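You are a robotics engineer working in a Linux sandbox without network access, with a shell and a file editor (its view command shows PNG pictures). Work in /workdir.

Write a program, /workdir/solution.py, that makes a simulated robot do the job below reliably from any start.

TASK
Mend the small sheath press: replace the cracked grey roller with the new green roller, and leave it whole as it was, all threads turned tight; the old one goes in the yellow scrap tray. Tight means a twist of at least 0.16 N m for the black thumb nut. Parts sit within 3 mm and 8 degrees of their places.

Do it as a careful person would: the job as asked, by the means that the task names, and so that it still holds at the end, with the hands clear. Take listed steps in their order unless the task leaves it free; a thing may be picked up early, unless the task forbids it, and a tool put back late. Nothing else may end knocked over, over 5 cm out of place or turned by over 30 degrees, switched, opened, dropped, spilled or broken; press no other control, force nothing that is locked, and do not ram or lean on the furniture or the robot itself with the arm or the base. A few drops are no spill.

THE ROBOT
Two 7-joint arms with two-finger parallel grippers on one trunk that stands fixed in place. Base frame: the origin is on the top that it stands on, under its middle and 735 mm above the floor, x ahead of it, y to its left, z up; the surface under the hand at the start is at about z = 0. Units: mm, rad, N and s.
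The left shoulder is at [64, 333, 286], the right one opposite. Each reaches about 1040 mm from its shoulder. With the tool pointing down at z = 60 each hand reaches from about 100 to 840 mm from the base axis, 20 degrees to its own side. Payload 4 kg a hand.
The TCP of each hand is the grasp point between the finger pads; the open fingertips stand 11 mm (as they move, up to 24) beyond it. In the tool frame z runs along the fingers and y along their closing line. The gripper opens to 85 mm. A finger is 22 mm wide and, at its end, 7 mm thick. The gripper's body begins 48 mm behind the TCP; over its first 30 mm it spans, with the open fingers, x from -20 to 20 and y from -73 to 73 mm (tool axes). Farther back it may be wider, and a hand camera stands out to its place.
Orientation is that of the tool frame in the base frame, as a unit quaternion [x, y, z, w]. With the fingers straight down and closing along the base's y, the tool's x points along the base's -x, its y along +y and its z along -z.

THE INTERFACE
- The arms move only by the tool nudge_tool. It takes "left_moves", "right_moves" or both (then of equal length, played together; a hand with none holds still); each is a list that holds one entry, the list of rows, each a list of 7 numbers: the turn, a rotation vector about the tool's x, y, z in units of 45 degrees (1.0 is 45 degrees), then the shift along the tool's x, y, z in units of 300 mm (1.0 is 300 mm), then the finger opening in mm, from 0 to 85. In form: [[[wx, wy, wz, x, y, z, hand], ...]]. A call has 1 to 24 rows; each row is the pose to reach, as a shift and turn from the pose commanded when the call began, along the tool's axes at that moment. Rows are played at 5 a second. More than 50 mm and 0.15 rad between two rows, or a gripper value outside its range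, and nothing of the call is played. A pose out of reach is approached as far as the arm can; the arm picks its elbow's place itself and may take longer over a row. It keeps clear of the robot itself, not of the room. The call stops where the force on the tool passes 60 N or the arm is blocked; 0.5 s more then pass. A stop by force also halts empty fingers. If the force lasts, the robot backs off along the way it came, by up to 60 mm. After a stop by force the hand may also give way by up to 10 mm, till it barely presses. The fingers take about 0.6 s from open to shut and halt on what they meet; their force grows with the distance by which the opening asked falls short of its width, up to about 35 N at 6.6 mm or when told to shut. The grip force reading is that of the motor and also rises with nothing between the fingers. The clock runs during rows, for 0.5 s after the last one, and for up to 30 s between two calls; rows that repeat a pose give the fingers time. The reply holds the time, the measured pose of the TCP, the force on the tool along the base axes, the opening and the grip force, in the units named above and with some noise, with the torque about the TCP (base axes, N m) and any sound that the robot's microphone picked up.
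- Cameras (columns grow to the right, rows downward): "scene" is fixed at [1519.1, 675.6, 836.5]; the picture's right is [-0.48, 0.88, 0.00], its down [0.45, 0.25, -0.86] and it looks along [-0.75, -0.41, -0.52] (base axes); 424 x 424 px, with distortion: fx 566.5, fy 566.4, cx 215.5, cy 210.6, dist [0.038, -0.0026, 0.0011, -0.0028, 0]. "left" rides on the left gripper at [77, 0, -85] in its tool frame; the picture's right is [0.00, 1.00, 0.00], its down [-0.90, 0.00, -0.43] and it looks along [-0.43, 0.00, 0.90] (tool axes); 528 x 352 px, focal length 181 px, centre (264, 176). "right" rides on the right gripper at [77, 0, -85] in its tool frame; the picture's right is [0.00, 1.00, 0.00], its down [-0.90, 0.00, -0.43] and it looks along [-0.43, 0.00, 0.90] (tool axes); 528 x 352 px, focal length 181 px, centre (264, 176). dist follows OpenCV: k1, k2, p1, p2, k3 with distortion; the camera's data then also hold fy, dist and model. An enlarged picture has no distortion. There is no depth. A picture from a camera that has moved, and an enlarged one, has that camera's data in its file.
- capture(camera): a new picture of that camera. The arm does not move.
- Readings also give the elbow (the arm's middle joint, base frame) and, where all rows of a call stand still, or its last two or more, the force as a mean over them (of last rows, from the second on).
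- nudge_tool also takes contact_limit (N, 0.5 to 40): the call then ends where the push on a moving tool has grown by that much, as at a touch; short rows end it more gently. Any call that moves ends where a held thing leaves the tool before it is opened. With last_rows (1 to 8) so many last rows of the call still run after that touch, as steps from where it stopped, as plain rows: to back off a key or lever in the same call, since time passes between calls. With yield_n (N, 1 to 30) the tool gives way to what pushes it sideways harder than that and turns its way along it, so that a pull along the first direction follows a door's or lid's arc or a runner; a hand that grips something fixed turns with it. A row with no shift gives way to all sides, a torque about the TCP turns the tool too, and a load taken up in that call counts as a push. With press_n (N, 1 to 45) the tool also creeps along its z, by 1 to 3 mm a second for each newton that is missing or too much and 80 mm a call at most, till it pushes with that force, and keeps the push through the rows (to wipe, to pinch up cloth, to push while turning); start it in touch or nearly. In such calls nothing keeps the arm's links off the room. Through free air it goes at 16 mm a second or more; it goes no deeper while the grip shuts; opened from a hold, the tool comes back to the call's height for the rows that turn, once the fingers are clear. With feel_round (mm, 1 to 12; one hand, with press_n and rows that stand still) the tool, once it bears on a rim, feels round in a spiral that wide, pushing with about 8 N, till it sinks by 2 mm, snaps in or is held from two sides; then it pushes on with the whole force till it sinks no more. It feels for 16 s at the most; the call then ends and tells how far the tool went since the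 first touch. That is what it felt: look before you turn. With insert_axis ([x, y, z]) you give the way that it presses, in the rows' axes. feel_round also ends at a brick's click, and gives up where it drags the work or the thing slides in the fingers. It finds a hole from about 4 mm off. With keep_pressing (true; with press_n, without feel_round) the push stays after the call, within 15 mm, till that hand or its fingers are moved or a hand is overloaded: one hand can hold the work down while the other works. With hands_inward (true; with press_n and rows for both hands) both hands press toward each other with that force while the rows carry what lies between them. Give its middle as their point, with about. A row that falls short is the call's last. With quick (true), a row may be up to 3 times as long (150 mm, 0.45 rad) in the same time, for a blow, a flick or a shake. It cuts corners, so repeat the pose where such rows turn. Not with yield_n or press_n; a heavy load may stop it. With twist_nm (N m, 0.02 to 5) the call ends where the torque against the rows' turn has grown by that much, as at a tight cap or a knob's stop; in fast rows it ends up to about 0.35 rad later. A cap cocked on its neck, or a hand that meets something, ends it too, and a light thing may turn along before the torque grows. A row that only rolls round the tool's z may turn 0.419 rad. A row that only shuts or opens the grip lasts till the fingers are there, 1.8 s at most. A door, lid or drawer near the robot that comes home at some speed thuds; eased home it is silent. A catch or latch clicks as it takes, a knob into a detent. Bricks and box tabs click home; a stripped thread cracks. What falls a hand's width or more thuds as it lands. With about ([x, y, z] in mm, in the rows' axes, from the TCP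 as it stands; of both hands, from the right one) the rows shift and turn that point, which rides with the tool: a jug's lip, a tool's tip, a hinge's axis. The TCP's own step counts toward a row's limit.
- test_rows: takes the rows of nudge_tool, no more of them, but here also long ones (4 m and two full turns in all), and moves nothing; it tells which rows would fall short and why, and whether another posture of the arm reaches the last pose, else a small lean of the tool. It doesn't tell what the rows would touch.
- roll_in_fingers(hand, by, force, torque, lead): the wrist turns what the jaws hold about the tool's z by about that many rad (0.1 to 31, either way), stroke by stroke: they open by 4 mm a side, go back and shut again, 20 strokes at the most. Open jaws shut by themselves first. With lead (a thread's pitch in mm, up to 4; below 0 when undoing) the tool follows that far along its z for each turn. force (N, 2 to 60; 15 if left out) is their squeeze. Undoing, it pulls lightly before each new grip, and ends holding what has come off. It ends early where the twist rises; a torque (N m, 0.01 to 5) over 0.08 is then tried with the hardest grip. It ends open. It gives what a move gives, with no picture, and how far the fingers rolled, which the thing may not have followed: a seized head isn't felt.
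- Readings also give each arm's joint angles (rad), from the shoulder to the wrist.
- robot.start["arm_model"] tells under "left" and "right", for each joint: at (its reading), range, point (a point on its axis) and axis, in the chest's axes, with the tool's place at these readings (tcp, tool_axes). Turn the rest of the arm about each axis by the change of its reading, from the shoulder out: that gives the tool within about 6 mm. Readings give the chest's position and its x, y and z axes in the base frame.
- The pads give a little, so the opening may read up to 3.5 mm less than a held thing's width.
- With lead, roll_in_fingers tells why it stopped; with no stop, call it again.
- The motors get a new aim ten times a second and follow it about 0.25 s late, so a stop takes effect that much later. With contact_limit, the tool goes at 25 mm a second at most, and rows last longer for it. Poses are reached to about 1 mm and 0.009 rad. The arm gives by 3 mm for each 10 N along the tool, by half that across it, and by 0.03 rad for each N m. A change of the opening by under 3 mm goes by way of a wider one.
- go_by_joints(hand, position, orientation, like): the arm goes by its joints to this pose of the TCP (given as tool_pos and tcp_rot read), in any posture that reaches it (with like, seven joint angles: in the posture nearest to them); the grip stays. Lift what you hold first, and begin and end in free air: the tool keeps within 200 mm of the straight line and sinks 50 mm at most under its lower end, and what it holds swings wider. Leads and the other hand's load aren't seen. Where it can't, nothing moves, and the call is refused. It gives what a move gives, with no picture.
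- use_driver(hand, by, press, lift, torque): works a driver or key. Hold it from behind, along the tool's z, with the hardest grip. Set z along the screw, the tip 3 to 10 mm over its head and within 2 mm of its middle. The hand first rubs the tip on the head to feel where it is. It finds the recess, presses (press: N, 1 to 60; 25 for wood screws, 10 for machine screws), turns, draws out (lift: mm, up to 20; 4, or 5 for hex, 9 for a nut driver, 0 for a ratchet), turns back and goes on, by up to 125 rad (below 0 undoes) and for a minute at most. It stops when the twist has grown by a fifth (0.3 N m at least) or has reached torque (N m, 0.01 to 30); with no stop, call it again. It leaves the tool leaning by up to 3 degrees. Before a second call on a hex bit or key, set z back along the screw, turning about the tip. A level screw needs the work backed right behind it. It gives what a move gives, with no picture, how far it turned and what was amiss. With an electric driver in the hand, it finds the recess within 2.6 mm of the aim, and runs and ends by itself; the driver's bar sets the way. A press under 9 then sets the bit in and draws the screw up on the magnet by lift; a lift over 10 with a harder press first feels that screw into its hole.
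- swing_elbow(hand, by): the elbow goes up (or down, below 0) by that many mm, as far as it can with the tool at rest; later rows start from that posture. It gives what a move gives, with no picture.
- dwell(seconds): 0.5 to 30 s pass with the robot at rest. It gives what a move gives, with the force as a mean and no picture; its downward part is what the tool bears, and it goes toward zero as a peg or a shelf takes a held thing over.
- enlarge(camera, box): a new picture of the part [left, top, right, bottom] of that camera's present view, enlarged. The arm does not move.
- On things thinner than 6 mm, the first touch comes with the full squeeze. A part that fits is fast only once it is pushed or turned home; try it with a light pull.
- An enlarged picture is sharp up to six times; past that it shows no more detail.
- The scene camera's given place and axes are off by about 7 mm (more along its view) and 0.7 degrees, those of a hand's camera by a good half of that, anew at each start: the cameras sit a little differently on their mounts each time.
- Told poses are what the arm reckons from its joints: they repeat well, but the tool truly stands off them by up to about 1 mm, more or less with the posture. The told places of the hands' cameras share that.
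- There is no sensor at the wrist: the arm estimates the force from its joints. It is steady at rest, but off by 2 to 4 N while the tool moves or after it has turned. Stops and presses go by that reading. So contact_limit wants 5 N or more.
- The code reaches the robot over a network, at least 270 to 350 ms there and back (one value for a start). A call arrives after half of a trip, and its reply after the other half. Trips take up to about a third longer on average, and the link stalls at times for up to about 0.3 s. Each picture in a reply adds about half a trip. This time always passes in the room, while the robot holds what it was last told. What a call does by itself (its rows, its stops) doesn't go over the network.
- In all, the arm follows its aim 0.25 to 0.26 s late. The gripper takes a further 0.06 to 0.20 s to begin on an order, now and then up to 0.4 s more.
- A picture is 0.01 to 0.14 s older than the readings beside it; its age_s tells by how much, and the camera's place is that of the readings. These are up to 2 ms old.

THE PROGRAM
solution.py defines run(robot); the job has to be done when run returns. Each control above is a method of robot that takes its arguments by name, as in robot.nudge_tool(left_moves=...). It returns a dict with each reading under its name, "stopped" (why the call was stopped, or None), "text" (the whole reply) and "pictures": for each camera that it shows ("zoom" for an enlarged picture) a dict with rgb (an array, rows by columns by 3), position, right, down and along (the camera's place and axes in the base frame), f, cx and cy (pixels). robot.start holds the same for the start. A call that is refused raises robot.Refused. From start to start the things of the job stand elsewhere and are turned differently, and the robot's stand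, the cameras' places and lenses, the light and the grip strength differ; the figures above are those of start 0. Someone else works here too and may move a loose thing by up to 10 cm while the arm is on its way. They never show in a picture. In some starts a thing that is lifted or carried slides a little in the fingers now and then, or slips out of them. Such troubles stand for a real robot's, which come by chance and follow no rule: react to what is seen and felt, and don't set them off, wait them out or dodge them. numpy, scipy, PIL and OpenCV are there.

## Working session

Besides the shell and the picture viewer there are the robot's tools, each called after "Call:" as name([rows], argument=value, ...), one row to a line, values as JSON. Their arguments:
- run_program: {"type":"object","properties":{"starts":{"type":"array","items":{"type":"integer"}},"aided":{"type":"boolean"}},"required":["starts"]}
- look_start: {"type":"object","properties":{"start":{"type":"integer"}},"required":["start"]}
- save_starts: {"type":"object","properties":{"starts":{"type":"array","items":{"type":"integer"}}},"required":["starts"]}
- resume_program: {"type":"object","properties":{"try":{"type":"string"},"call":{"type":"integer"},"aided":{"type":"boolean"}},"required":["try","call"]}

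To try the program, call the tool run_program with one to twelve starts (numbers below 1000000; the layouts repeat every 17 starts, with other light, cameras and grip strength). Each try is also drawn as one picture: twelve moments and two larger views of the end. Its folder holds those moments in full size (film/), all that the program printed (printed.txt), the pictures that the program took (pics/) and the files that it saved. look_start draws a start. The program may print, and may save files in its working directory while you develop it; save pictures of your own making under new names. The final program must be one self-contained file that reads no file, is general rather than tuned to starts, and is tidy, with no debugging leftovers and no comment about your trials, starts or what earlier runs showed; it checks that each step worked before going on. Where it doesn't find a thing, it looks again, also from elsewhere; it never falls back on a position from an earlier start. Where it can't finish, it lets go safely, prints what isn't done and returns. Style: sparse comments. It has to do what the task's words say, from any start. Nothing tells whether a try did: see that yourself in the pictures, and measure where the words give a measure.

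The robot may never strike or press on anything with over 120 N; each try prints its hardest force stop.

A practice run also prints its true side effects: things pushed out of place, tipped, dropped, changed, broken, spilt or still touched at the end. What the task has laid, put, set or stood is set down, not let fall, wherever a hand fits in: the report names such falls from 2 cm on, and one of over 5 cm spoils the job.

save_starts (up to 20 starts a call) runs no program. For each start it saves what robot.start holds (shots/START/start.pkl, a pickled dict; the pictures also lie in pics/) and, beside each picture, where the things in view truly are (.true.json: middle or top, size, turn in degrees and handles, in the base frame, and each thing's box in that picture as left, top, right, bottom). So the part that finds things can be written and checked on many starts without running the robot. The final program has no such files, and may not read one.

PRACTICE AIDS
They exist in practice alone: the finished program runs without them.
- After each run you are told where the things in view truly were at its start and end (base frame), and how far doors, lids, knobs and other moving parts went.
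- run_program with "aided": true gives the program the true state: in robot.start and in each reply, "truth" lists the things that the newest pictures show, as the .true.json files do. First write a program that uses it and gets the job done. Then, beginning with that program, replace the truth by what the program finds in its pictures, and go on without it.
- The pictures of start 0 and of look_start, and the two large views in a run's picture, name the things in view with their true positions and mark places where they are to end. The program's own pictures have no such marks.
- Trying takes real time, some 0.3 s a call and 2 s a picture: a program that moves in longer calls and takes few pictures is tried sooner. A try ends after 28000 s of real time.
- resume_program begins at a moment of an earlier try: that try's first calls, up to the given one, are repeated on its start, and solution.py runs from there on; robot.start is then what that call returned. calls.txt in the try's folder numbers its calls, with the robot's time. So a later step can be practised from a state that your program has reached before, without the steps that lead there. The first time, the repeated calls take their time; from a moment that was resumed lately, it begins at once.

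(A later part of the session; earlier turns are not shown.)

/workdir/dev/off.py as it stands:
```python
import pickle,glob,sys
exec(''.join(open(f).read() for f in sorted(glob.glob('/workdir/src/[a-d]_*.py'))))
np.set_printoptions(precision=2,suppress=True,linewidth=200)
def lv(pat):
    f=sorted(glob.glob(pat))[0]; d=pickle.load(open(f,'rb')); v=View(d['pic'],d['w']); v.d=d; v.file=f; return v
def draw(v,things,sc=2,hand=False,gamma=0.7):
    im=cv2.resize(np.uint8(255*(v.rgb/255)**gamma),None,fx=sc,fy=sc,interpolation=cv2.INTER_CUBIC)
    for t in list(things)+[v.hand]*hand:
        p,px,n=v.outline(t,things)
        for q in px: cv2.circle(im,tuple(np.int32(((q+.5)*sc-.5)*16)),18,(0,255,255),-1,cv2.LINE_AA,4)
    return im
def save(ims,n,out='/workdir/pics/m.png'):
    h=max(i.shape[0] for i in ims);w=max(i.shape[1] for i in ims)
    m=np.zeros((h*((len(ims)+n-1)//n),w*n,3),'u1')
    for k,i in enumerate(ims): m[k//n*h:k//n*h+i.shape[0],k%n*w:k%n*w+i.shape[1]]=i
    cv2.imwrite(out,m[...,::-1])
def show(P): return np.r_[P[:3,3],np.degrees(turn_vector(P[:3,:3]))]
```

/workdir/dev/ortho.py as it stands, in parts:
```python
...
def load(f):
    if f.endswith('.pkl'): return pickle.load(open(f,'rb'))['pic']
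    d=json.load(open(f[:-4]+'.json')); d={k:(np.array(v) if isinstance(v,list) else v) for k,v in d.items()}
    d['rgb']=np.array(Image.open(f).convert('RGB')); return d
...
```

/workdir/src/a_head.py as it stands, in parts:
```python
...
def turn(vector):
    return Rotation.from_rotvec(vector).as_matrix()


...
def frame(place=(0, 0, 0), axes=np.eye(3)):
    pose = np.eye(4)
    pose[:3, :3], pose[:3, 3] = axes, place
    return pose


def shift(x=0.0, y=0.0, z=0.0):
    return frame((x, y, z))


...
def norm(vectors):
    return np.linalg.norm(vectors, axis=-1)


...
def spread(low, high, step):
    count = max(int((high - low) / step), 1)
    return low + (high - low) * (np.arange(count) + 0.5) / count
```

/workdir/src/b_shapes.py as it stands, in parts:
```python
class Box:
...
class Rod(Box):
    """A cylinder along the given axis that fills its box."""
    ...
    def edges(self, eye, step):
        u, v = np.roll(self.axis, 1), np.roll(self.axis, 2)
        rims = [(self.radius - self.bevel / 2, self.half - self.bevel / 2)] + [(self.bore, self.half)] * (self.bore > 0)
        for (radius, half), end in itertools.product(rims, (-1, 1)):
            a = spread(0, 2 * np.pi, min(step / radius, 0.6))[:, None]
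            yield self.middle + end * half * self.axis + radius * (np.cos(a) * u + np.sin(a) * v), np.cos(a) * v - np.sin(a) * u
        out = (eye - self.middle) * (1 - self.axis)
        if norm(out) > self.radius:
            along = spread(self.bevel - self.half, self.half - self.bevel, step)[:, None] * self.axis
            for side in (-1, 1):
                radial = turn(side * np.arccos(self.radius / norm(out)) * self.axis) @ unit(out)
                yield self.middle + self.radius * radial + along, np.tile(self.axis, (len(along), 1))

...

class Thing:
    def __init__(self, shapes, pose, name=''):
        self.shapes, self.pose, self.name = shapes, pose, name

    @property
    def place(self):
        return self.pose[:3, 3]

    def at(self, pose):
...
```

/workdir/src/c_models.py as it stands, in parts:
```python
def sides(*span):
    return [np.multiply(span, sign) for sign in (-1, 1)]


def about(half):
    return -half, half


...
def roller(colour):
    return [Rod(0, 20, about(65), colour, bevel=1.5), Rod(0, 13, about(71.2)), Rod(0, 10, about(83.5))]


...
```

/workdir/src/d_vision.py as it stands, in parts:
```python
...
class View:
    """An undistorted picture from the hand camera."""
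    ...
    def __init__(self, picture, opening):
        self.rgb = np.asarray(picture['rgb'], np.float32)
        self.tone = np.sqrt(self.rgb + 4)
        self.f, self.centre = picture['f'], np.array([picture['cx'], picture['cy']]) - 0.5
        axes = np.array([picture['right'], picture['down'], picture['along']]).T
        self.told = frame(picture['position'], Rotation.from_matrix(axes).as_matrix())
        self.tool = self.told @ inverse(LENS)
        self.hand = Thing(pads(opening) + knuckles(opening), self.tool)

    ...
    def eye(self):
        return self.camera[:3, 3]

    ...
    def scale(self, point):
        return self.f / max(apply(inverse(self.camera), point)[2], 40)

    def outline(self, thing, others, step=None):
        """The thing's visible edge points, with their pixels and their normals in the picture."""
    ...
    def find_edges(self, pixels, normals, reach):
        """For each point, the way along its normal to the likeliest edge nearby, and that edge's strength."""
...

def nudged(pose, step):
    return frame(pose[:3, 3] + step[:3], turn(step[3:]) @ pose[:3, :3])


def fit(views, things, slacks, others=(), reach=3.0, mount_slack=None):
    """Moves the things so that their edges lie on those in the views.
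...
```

View /workdir/pics/m.png

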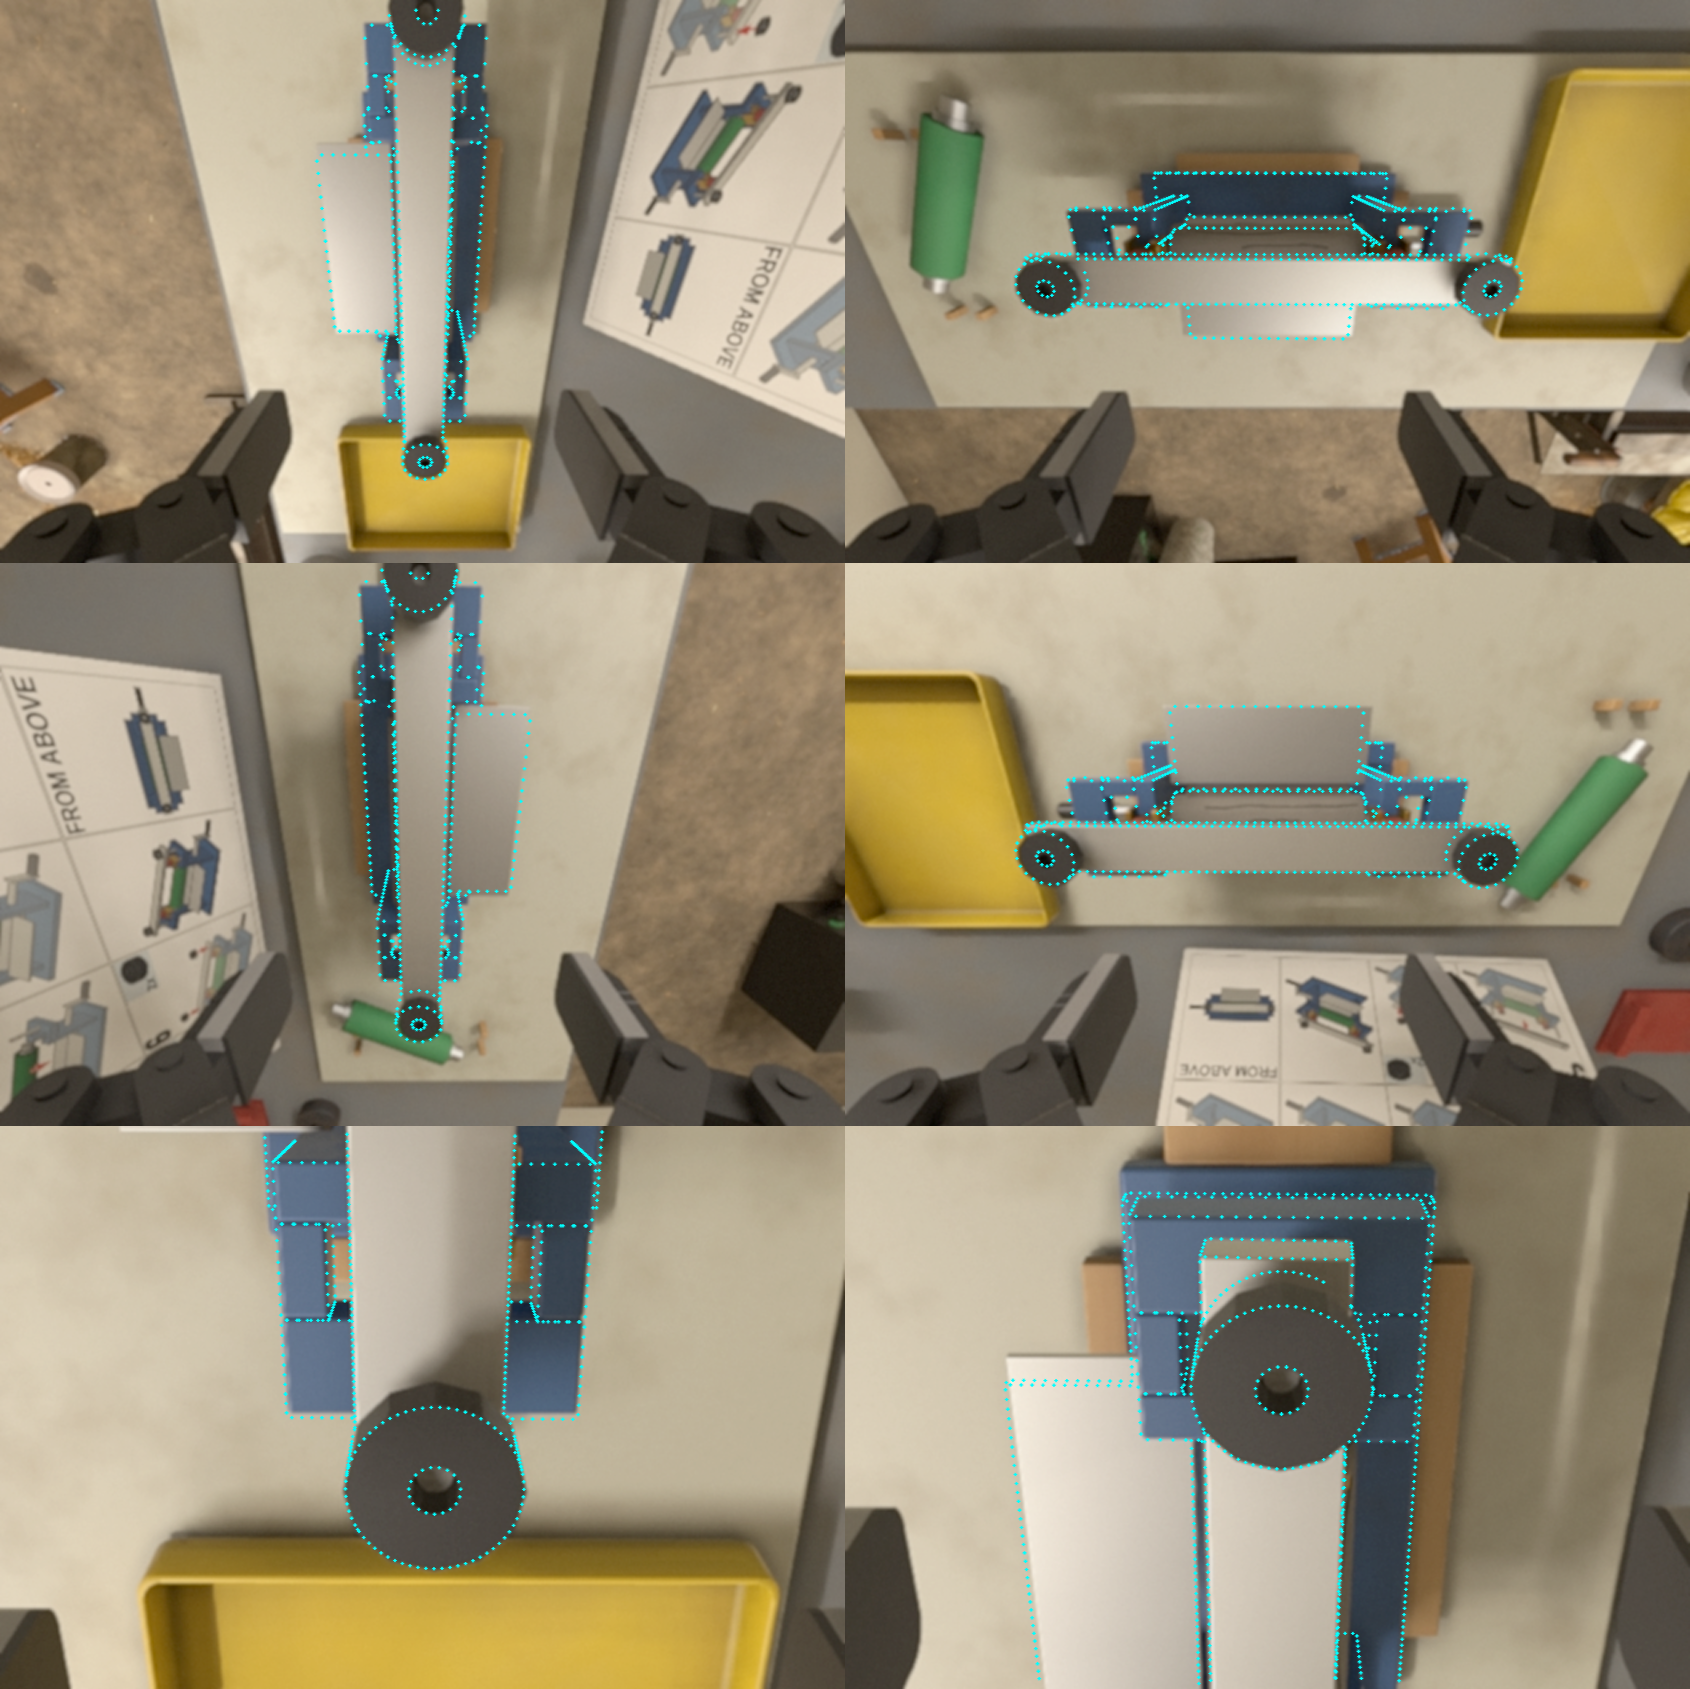

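```bash
cd /workdir; ls runs/003_start0/pics runs/004_start0/pics | tr '\n' ' '; cat > dev/t2.py <<'E'
exec(open('/workdir/dev/off.py').read())
View.mount=frame([-1.88,-0.47,2.07],turn(np.radians([-.23,.22,-.54])))
d='runs/010_start2/'
ims=[draw(lv(f),[],1.6,hand=True,gamma=.45) for f in sorted(glob.glob(d+'*finger*'))]
for f in ['runs/006_start0/*scene*','runs/006_start0/*3_nutboard*']:
    im=pickle.load(open(glob.glob(f)[0],'rb'))['pic']['rgb']
    ims.append(cv2.resize(np.uint8(255*(im/255)**.5),None,fx=1.33,fy=1.33,interpolation=cv2.INTER_CUBIC))
save(ims,2)
E
python3 dev/t2.py
```

```text
runs/003_start0/pics: 000_left.json 000_left.png 000_right.json 000_right.png 000_scene.json 000_scene.png 001_zoom.json 001_zoom.png 002_zoom.json 002_zoom.png 003_zoom.json 003_zoom.png 004_zoom.json 004_zoom.png 011_left.json 011_left.png 012_zoom.json 012_zoom.png 013_zoom.json 013_zoom.png 015_left.json 015_left.png 017_zoom.json 017_zoom.png 018_zoom.json 018_zoom.png 020_zoom.json 020_zoom.png 022_zoom.json 022_zoom.png 025_zoom.json 025_zoom.png 028_left.json 028_left.png 029_zoom.json 029_zoom.png  runs/004_start0/pics: 000_left.json 000_left.png 000_right.json 000_right.png 000_scene.json 000_scene.png 007_zoom.json 007_zoom.png 015_zoom.json 015_zoom.png 022_zoom.json 022_zoom.png 029_zoom.json 029_zoom.png 036_zoom.json 036_zoom.png 047_zoom.json 047_zoom.png 050_zoom.json 050_zoom.png 054_zoom.json 054_zoom.png 057_zoom.json 057_zoom.png 060_zoom.json 060_zoom.png 061_left.json 061_left.png 064_zoom.json 064_zoom.png 065_left.json 065_left.png 068_zoom.json 068_zoom.png 069_left.json 069_left.png 
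```

View /workdir/pics/m.png

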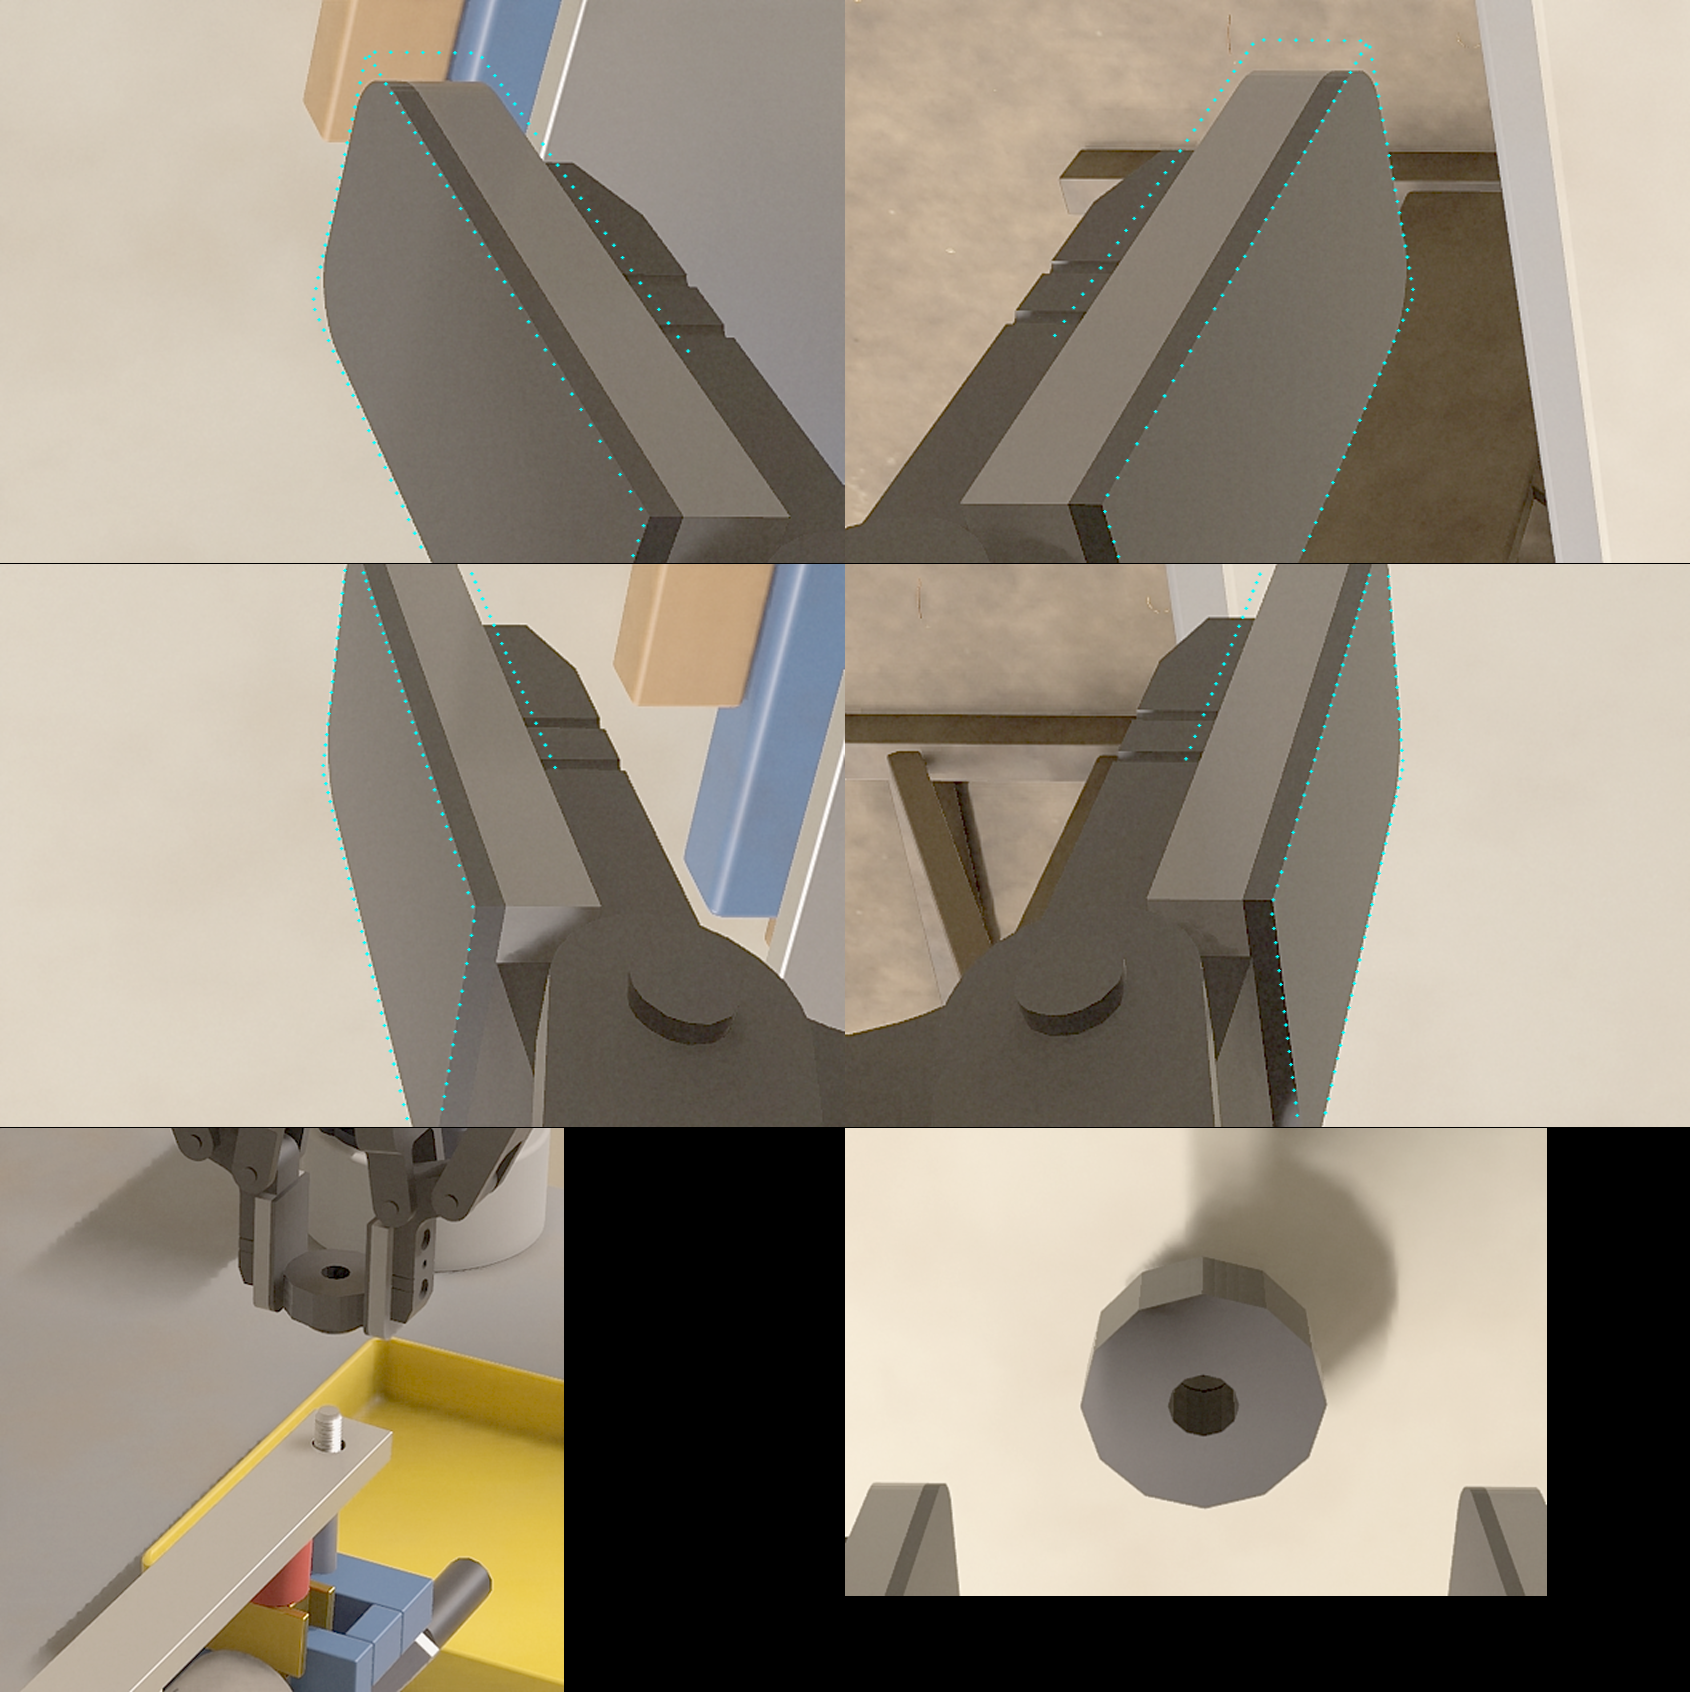

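```bash
cd /workdir; python3 - <<'E'
import re
s=open('src/b_shapes.py').read()
s=s.replace('''class Thing:''','''class Seam(Box):
    """A line on a surface: a box with no thickness."""

    def edges(self, eye, step):
        length = norm(self.high - self.low)
        along = spread(0, length, step)[:, None]
        tangent = (self.high - self.low) / length
        yield self.low + along * tangent, np.tile(tangent, (len(along), 1))


class Thing:''')
open('src/b_shapes.py','w').write(s)
s=open('src/d_vision.py').read()
s=s.replace('''def nudged(''','''    def edge_field(self, blur):
        """Edge strength by doubled direction, spread over so many pixels."""
        key = round(2 * np.log2(max(blur, 1)))
        if key not in self.fields:
            tone = cv2.GaussianBlur(self.tone, None, 0.8)
            gx, gy = (cv2.Sobel(tone, -1, *order, ksize=3, scale=0.25) for order in ((1, 0), (0, 1)))
            field = np.stack([(gx * gx - gy * gy).sum(2), (2 * gx * gy).sum(2)], -1)
            field /= norm(field)[..., None] + 0.6 ** 2
            self.fields[key] = cv2.GaussianBlur(field, None, 2 ** (key / 2)) * 2 ** (key / 2)
        return self.fields[key]

    def slide(self, thing, shifts, step, others=()):
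        """How well the thing's outline meets edges when it is moved by each of the shifts."""
        points, pixels, normals = self.outline(thing, others)
        if len(points) < 8:
            return np.zeros(len(shifts))
        some = slice(None, None, len(points) // 120 + 1)
        points, (nx, ny) = points[some], normals[some].T
        field = self.edge_field(0.5 * step * self.scale(thing.place))
        found = cv2.remap(field, np.float32(self.pixels(points + shifts[:, None])), None, cv2.INTER_LINEAR)
        return (found[..., 0] @ (nx * nx - ny * ny) + found[..., 1] @ (2 * nx * ny)) / len(points)


def grid(step, *halves):
    axes = [np.arange(-(half // step), half // step + 1) * step for half in halves]
    return np.stack(np.meshgrid(*axes), -1).reshape(-1, len(halves))


def nudged(''').replace("\n\n\n    def edge_field","\n\n    def edge_field")
s=s.replace("        self.hand = Thing(","        self.fields = {}\n        self.hand = Thing(")
open('src/d_vision.py','w').write(s)
E
cat > dev/dims.py <<'E'
exec(open('/workdir/dev/off.py').read())
import json,os
D=dict(ux0=72,ux1=84,uy0=11,uy1=32,top=118,lx1=104,ly0=22,ly1=32,lz0=102,ex1=126,ey=32,ez0=102,bx=100,by=50,bz=10,fx=68,fy0=21,fy1=75,fz0=74,fz1=76,
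 nr=14.8,nz0=-3,nb=4.3,barx=132,bary=13,barz=5,
 px=11,px2=11,py0=0,py1=1.6,py2=6.6,pz0=37.5,pz1=0,pz2=2.2,t45=21.5,t85=11)
if os.path.exists('dev/dims.json'): D.update(json.load(open('dev/dims.json')))
def build(D):
    g=type('G',(),D)
    press=([Box(x,y,(g.bz,g.top),'blue') for x in sides(g.ux0,g.ux1) for y in sides(g.uy0,g.uy1)]
    +[Box(x,y,(g.lz0,g.top),'blue') for x in sides(g.ux1,g.lx1) for y in sides(g.ly0,g.ly1)]
    +[Box(x,about(g.ey),(g.ez0,g.top),'blue') for x in sides(g.lx1,g.ex1)]
    +[Box(about(g.bx),about(g.by),(0,g.bz),'blue'),Box(about(g.fx),(g.fy0,g.fy1),(g.fz0,g.fz1),'steel')]
    +[Rod(2,4,(118,172),at=(x,0,0),bevel=1) for x in about(STUD_X)]+[Rod(0,20,about(65),'steel',at=(0,0,56),bevel=1.5)])
    nut=[Rod(2,g.nr,(g.nz0,8),'black',bore=g.nb),Rod(2,9,(-8,g.nz0),sharp=False)]
    bar=[Box(about(g.barx),about(g.bary),(5-2*g.barz,5),'steel')]
    def hand(w):
        tip=g.t85 if w>80 else g.t45; out=[]
        for s in(-1,1):
            y=lambda a,b=None:(s*(w/2+a),s*(w/2+(a if b is None else b)))
            z=(tip-g.pz0,tip-5)
            out+=[Seam((g.px,g.px),y(a),z) for a in(g.py1,g.py2)]+[Seam((-g.px2,-g.px2),y(g.py0),z),Seam(about(7),y(g.py0),(tip-g.pz1,)*2)]
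            out+=[Seam((g.px,g.px),y(g.py1,g.py2),(tip-g.pz0,)*2),Seam((g.px,g.px),y(.5,6),(tip-g.pz2,)*2)]
        return out
    return press,nut,bar,hand
data={}
press,nut,bar,hand=build(D)
for s in range(1,7):
    d=f'runs/010_start{s}/'
    vs=[lv(d+f'*{t}.pkl') for t in('8_press180','press90','10_press0','press270','endnear','endfar')]
    fs=[lv(f) for f in sorted(glob.glob(d+'*finger*'))]
    View.mount=np.eye(4)
    for v in fs: v.hand.shapes=hand(v.d['w'])
    for v in vs: v.hand.shapes=[Box(*np.c_[b.low,b.high],sharp=k==0) for k,b in enumerate(v.hand.shapes)]; v.hand.shapes[0]=Seam((0,0),(0,1),(-300,-300))
    sh=grid(1.5,12,12,12)
    sc=sum(v.slide(v.hand,sh@v.told[:3,:3].T,1.5) for v in fs)
    View.mount=frame(-sh[sc.argmax()])
    fit(fs,[],[],reach=1.5,mount_slack=[3,3,3,.3,.3,.3]); m0=show(View.mount)
    P=shift(580,179,12)
    T=[Thing(press,P),Thing(bar,P@shift(z=156.5))]+[Thing(nut,P@shift(x,0,170)) for x in(-115,115)]
    old=Thing(roller('grey'),P@shift(z=96))
    for r in(3,1):
        fit(vs+fs,T,[[5,5,2,.01,.01,2],[5,5,3,3,1,2],[5,5,3,.1,.1,0],[5,5,3,.1,.1,0]],[old],reach=r,mount_slack=[3,3,3,.4,.4,.4])
    print(s,m0,show(View.mount),'press',show(T[0].pose)[[0,1,2,5]],'bar',T[1].place,T[2].place,T[3].place)
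    data[s]=(vs,fs,T,old,View.mount)
def score(D,key):
    press,nut,bar,hand=build(D);tot=0
    for vs,fs,T,old,m in data.values():
        View.mount=m
        if key[0]=='p' or key[:2] in('t4','t8'):
            items=[(v,Thing(hand(v.d['w']),v.tool),[]) for v in fs]
            for v,t,_ in items: v.hand=t
        else:
            N=[Thing(a,t.pose) for a,t in zip([press,bar,nut,nut],T)]
            which=N[2:] if key[0]=='n' else N[1:2] if key[:3]=='bar' else N[:1]
            items=[(v,t,N+[old]) for v in vs for t in which]
        for v,t,o in items:
            p,px,n=v.outline(t,o,step=1.5 if len(o)==0 or key[0]=='n' else 3)
            if len(p)<3: continue
            off,st=v.find_edges(px,n,1.5); tot+=np.sum(st*np.exp(-.5*(off/1.0)**2)-.3)
    return tot
keys=sys.argv[1:]
for k in (D if keys==['all'] else keys):
    fine=k[0]=='p' or k[:2] in('t4','t8')
    r=np.arange(-4,4.1)*(.2 if fine else .5)
    if k in('bx','by','bz','fx','fy1','nz0','lz0','ez0','ly0') and not os.path.exists('dev/dims.json'): r=np.arange(-6,6.1,1)
    v=np.array([score({**D,k:D[k]+x},k) for x in r]);i=v.argmax();b=r[i]
    if 0<i<len(r)-1: b+=(r[1]-r[0])*.5*(v[i+1]-v[i-1])/(2*v[i]-v[i-1]-v[i+1])
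    print(k,D[k],'->',round(D[k]+b,2),'gain',int(v.max()-np.median(v)),end=' | ');D[k]=round(float(D[k]+b),2)
if keys: json.dump(D,open('dev/dims.json','w'))
E
time python3 dev/dims.py all
```

```text
1 [ 0.16  5.16 -1.66 -0.14  0.08  0.06] [ 0.28  4.92 -1.63 -0.28  0.02  0.06] press [579.05 176.61   8.87  -0.17] bar [580.09 178.11 169.15] [463.68 177.01 179.8 ] [695.14 177.22 182.53]
2 [-1.62 -0.15  2.18 -0.11  0.12 -0.37] [-1.97 -0.24  2.2  -0.17  0.24 -0.52] press [580.28 179.15  11.18   0.13] bar [580.39 179.78 168.25] [465.04 178.82 181.39] [695.53 179.19 182.56]
3 [-5.11  0.56  7.97  0.12 -0.23 -0.3 ] [-5.11  0.71  7.98  0.25 -0.27 -0.38] press [579.16 178.18  10.01  -0.07] bar [579.43 178.83 167.72] [464.15 178.33 181.46] [694.51 178.05 182.26]
4 [-2.13  3.67  2.12  0.02  0.08  0.08] [-2.21  3.97  2.05  0.2   0.1   0.04] press [579.66 178.74  10.3    0.08] bar [579.32 179.33 167.91] [464.38 178.47 181.18] [694.97 178.81 182.04]
5 [2.83 2.63 1.41 0.13 0.39 0.34] [2.46 3.21 1.25 0.51 0.58 0.35] press [579.87 178.39  10.16  -0.03] bar [579.97 179.05 168.27] [464.33 178.5  180.73] [695.17 178.39 182.4 ]
6 [ 8.96  0.19 -0.52  0.16  0.08  0.04] [ 9.11  1.   -0.7   0.65  0.02  0.04] press [579.9  177.65   9.8   -0.13] bar [579.55 177.18 168.34] [464.63 177.83 181.22] [695.29 177.77 182.63]
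ux0 72 -> 72.19 gain 156 | ux1 84 -> 84.49 gain 150 | uy0 11 -> 13.0 gain 48 | uy1 32 -> 31.87 gain 858 | top 118 -> 118.35 gain 176 | lx1 104 -> 104.52 gain 153 | ly0 22 -> 22.33 gain 336 | ly1 32 -> 31.85 gain 285 | lz0 102 -> 99.89 gain 43 | ex1 126 -> 125.91 gain 273 | ey 32 -> 31.88 gain 407 | ez0 102 -> 103.22 gain 178 | bx 100 -> 106.0 gain 100 | by 50 -> 50.17 gain 1708 | bz 10 -> 12.31 gain 98 | fx 68 -> 71.12 gain 489 | fy0 21 -> 23.0 gain 287 | fy1 75 -> 74.09 gain 827 | fz0 74 -> 76.0 gain 587 | fz1 76 -> 75.99 gain 594 | nr 14.8 -> 14.64 gain 2359 | nz0 -3 -> -3.03 gain 543 | Traceback (most recent call last):
  File "/workdir/dev/dims.py", line 66, in <module>
    v=np.array([score({**D,k:D[k]+x},k) for x in r]);i=v.argmax();b=r[i]
                ~~~~~^^^^^^^^^^^^^^^^^^
  File "/workdir/dev/dims.py", line 57, in score
    p,px,n=v.outline(t,o,step=1.5 if len(o)==0 or key[0]=='n' else 3)
           ~~~~~~~~~^^^^^^^^^^^^^^^^^^^^^^^^^^^^^^^^^^^^^^^^^^^^^^^^^
  File "<string>", line 249, in outline
  File "<string>", line 154, in edges
  File "<string>", line 95, in edges
TypeError: can't multiply sequence by non-int of type 'numpy.bool'

real	1m28.909s
user	1m42.175s
sys	0m0.543s
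```

```bash
cd /workdir; sed -i 's/ + \[(self.bore, self.half)\] \* (self.bore > 0)/ + [(self.bore, self.half)] * bool(self.bore)/' src/b_shapes.py; sed -i 's/bx=100,by=50,bz=10,fx=68,fy0=21,fy1=75,fz0=74/bx=106,by=50,bz=12,fx=71,fy0=23,fy1=74,fz0=75/' dev/dims.py; python3 dev/dims.py all | tail -1; echo; python3 dev/dims.py all; echo; python3 dev/dims.py all
```

```text
ux0 72 -> 72.27 gain 175 | ux1 84 -> 84.26 gain 113 | uy0 11 -> 13.0 gain 36 | uy1 32 -> 31.77 gain 801 | top 118 -> 117.77 gain 208 | lx1 104 -> 104.43 gain 196 | ly0 22 -> 22.28 gain 366 | ly1 32 -> 31.86 gain 290 | lz0 102 -> 99.07 gain 57 | ex1 126 -> 125.83 gain 368 | ey 32 -> 31.85 gain 444 | ez0 102 -> 102.53 gain 167 | bx 106 -> 109.26 gain 396 | by 50 -> 49.91 gain 1757 | bz 12 -> 11.92 gain 187 | fx 71 -> 70.96 gain 475 | fy0 23 -> 24.03 gain 563 | fy1 74 -> 73.85 gain 853 | fz0 75 -> 75.99 gain 555 | fz1 76 -> 75.97 gain 1007 | nr 14.8 -> 14.64 gain 2344 | nz0 -3 -> -3.0 gain 551 | nb 4.3 -> 4.1 gain 338 | barx 132 -> 132.02 gain 111 | bary 13 -> 13.0 gain 1834 | barz 5 -> 4.77 gain 86 | px 11 -> 10.99 gain 699 | px2 11 -> 10.84 gain 147 | py0 0 -> 0.01 gain 468 | py1 1.6 -> 1.59 gain 389 | py2 6.6 -> 6.61 gain 368 | pz0 37.5 -> 37.14 gain 10 | pz1 0 -> 0.06 gain 78 | pz2 2.2 -> 1.4 gain 2 | t45 21.5 -> 21.51 gain 48 | t85 11 -> 10.96 gain 68 | 
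1 [ 0.15  5.03 -1.59 -0.17  0.08  0.06] [ 0.16  4.63 -1.49 -0.41  0.07  0.03] press [579.34 176.77  11.4   -0.01] bar [580.17 177.95 169.15] [464.2  177.01 181.11] [694.51 176.99 181.87]
2 [-1.62 -0.21  2.21 -0.13  0.12 -0.36] [-1.9  -0.42  2.27 -0.25  0.21 -0.48] press [580.37 179.11  11.66   0.12] bar [580.43 179.74 168.36] [465.48 178.87 182.26] [695.5  179.15 182.69]
3 [-5.13  0.46  8.08  0.1  -0.22 -0.29] [-5.02  0.58  8.    0.17 -0.3  -0.34] press [579.24 178.11  11.14  -0.05] bar [579.55 178.83 168.06] [464.68 178.38 182.53] [694.45 178.06 182.35]
4 [-2.15  3.56  2.2  -0.01  0.09  0.07] [-2.12  3.81  2.12  0.13  0.07  0.08] press [579.9  178.67  11.39   0.09] bar [579.35 179.32 168.11] [464.89 178.53 182.25] [694.92 178.86 182.19]
5 [2.84 2.5  1.53 0.11 0.39 0.34] [2.65 3.01 1.38 0.42 0.5  0.38] press [580.28 178.2   11.66  -0.15] bar [580.01 179.04 168.32] [464.88 178.55 181.87] [695.19 178.49 182.66]
6 [ 8.99  0.08 -0.44  0.13  0.06  0.03] [ 9.    0.84 -0.64  0.57  0.06  0.03] press [580.47 177.54  11.75  -0.09] bar [579.65 177.17 168.44] [465.13 177.77 182.25] [695.33 177.78 182.82]
ux0 72.27 -> 72.39 gain 223 | ux1 84.26 -> 83.43 gain 130 | uy0 13.0 -> 13.29 gain 56 | uy1 31.77 -> 31.75 gain 742 | top 117.77 -> 117.91 gain 245 | lx1 104.43 -> 104.45 gain 299 | ly0 22.28 -> 22.43 gain 288 | ly1 31.86 -> 31.76 gain 342 | lz0 99.07 -> 99.39 gain 22 | ex1 125.83 -> 125.8 gain 441 | ey 31.85 -> 31.78 gain 429 | ez0 102.53 -> 102.57 gain 60 | bx 109.26 -> 109.16 gain 88 | by 49.91 -> 49.79 gain 787 | bz 11.92 -> 12.33 gain 48 | fx 70.96 -> 71.08 gain 303 | fy0 24.03 -> 24.11 gain 706 | fy1 73.85 -> 73.81 gain 757 | fz0 75.99 -> 75.91 gain 1062 | fz1 75.97 -> 75.76 gain 1065 | nr 14.64 -> 14.57 gain 2509 | nz0 -3.0 -> -2.9 gain 177 | nb 4.1 -> 3.99 gain 367 | barx 132.02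 -> 132.01 gain 105 | bary 13.0 -> 13.0 gain 1849 | barz 4.77 -> 4.68 gain 122 | px 10.99 -> 11.0 gain 734 | px2 10.84 -> 10.86 gain 164 | py0 0.01 -> 0.01 gain 485 | py1 1.59 -> 1.59 gain 398 | py2 6.61 -> 6.61 gain 371 | pz0 37.14 -> 37.17 gain 22 | pz1 0.06 -> -0.01 gain 93 | pz2 1.4 -> 1.25 gain 0 | t45 21.51 -> 21.58 gain 42 | t85 10.96 -> 10.89 gain 70 | 
1 [ 0.15  5.03 -1.59 -0.17  0.09  0.06] [ 0.07  4.6  -1.5  -0.43  0.11  0.01] press [579.37 176.82  11.03   0.03] bar [580.17 177.87 169.04] [464.5  177.   181.79] [694.61 176.96 182.13]
2 [-1.61 -0.26  2.26 -0.14  0.12 -0.36] [-1.87 -0.5   2.32 -0.28  0.2  -0.47] press [580.44 179.07  12.18   0.1 ] bar [580.44 179.72 168.5 ] [465.68 178.88 182.57] [695.48 179.15 182.67]
3 [-5.12  0.45  8.08  0.1  -0.23 -0.3 ] [-5.    0.52  8.06  0.15 -0.31 -0.33] press [579.33 178.1   11.43  -0.05] bar [579.59 178.82 168.11] [464.89 178.41 182.88] [694.44 178.07 182.32]
4 [-2.14  3.55  2.21 -0.01  0.09  0.08] [-2.14  3.71  2.16  0.09  0.08  0.07] press [579.86 178.71  11.21   0.08] bar [579.39 179.32 168.25] [465.12 178.54 182.71] [694.86 178.92 182.21]
5 [2.84 2.52 1.51 0.12 0.39 0.36] [2.62 2.95 1.37 0.39 0.51 0.38] press [580.25 178.22  11.56  -0.14] bar [580.03 179.03 168.41] [465.11 178.55 182.3 ] [695.17 178.47 182.67]
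6 [ 8.98  0.1  -0.45  0.14  0.07  0.04] [ 8.97  0.75 -0.62  0.54  0.07  0.01] press [580.35 177.61  11.53  -0.1 ] bar [579.71 177.16 168.43] [465.35 177.74 182.62] [695.33 177.79 182.81]
ux0 72.39 -> 72.45 gain 201 | ux1 83.43 -> 83.49 gain 178 | uy0 13.29 -> 13.09 gain 45 | uy1 31.75 -> 31.65 gain 810 | top 117.91 -> 118.19 gain 225 | lx1 104.45 -> 104.34 gain 175 | ly0 22.43 -> 22.36 gain 275 | ly1 31.76 -> 31.7 gain 323 | lz0 99.39 -> 99.71 gain 37 | ex1 125.8 -> 125.74 gain 454 | ey 31.78 -> 31.72 gain 423 | ez0 102.57 -> 102.89 gain 58 | bx 109.16 -> 108.81 gain 100 | by 49.79 -> 49.71 gain 751 | bz 12.33 -> 12.67 gain 63 | fx 71.08 -> 71.11 gain 284 | fy0 24.11 -> 24.12 gain 637 | fy1 73.81 -> 73.79 gain 769 | fz0 75.91 -> 75.65 gain 1124 | fz1 75.76 -> 75.52 gain 1112 | nr 14.57 -> 14.54 gain 2463 | nz0 -2.9 -> -3.01 gain 213 | nb 3.99 -> 3.94 gain 356 | barx 132.01 -> 131.96 gain 96 | bary 13.0 -> 13.0 gain 1821 | barz 4.68 -> 4.6 gain 120 | px 11.0 -> 11.01 gain 752 | px2 10.86 -> 10.85 gain 179 | py0 0.01 -> 0.01 gain 487 | py1 1.59 -> 1.59 gain 398 | py2 6.61 -> 6.61 gain 373 | pz0 37.17 -> 37.19 gain 39 | pz1 -0.01 -> -0.07 gain 97 | pz2 1.25 -> 1.23 gain 1 | t45 21.58 -> 21.6 gain 47 | t85 10.89 -> 10.88 gain 87 | 
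```

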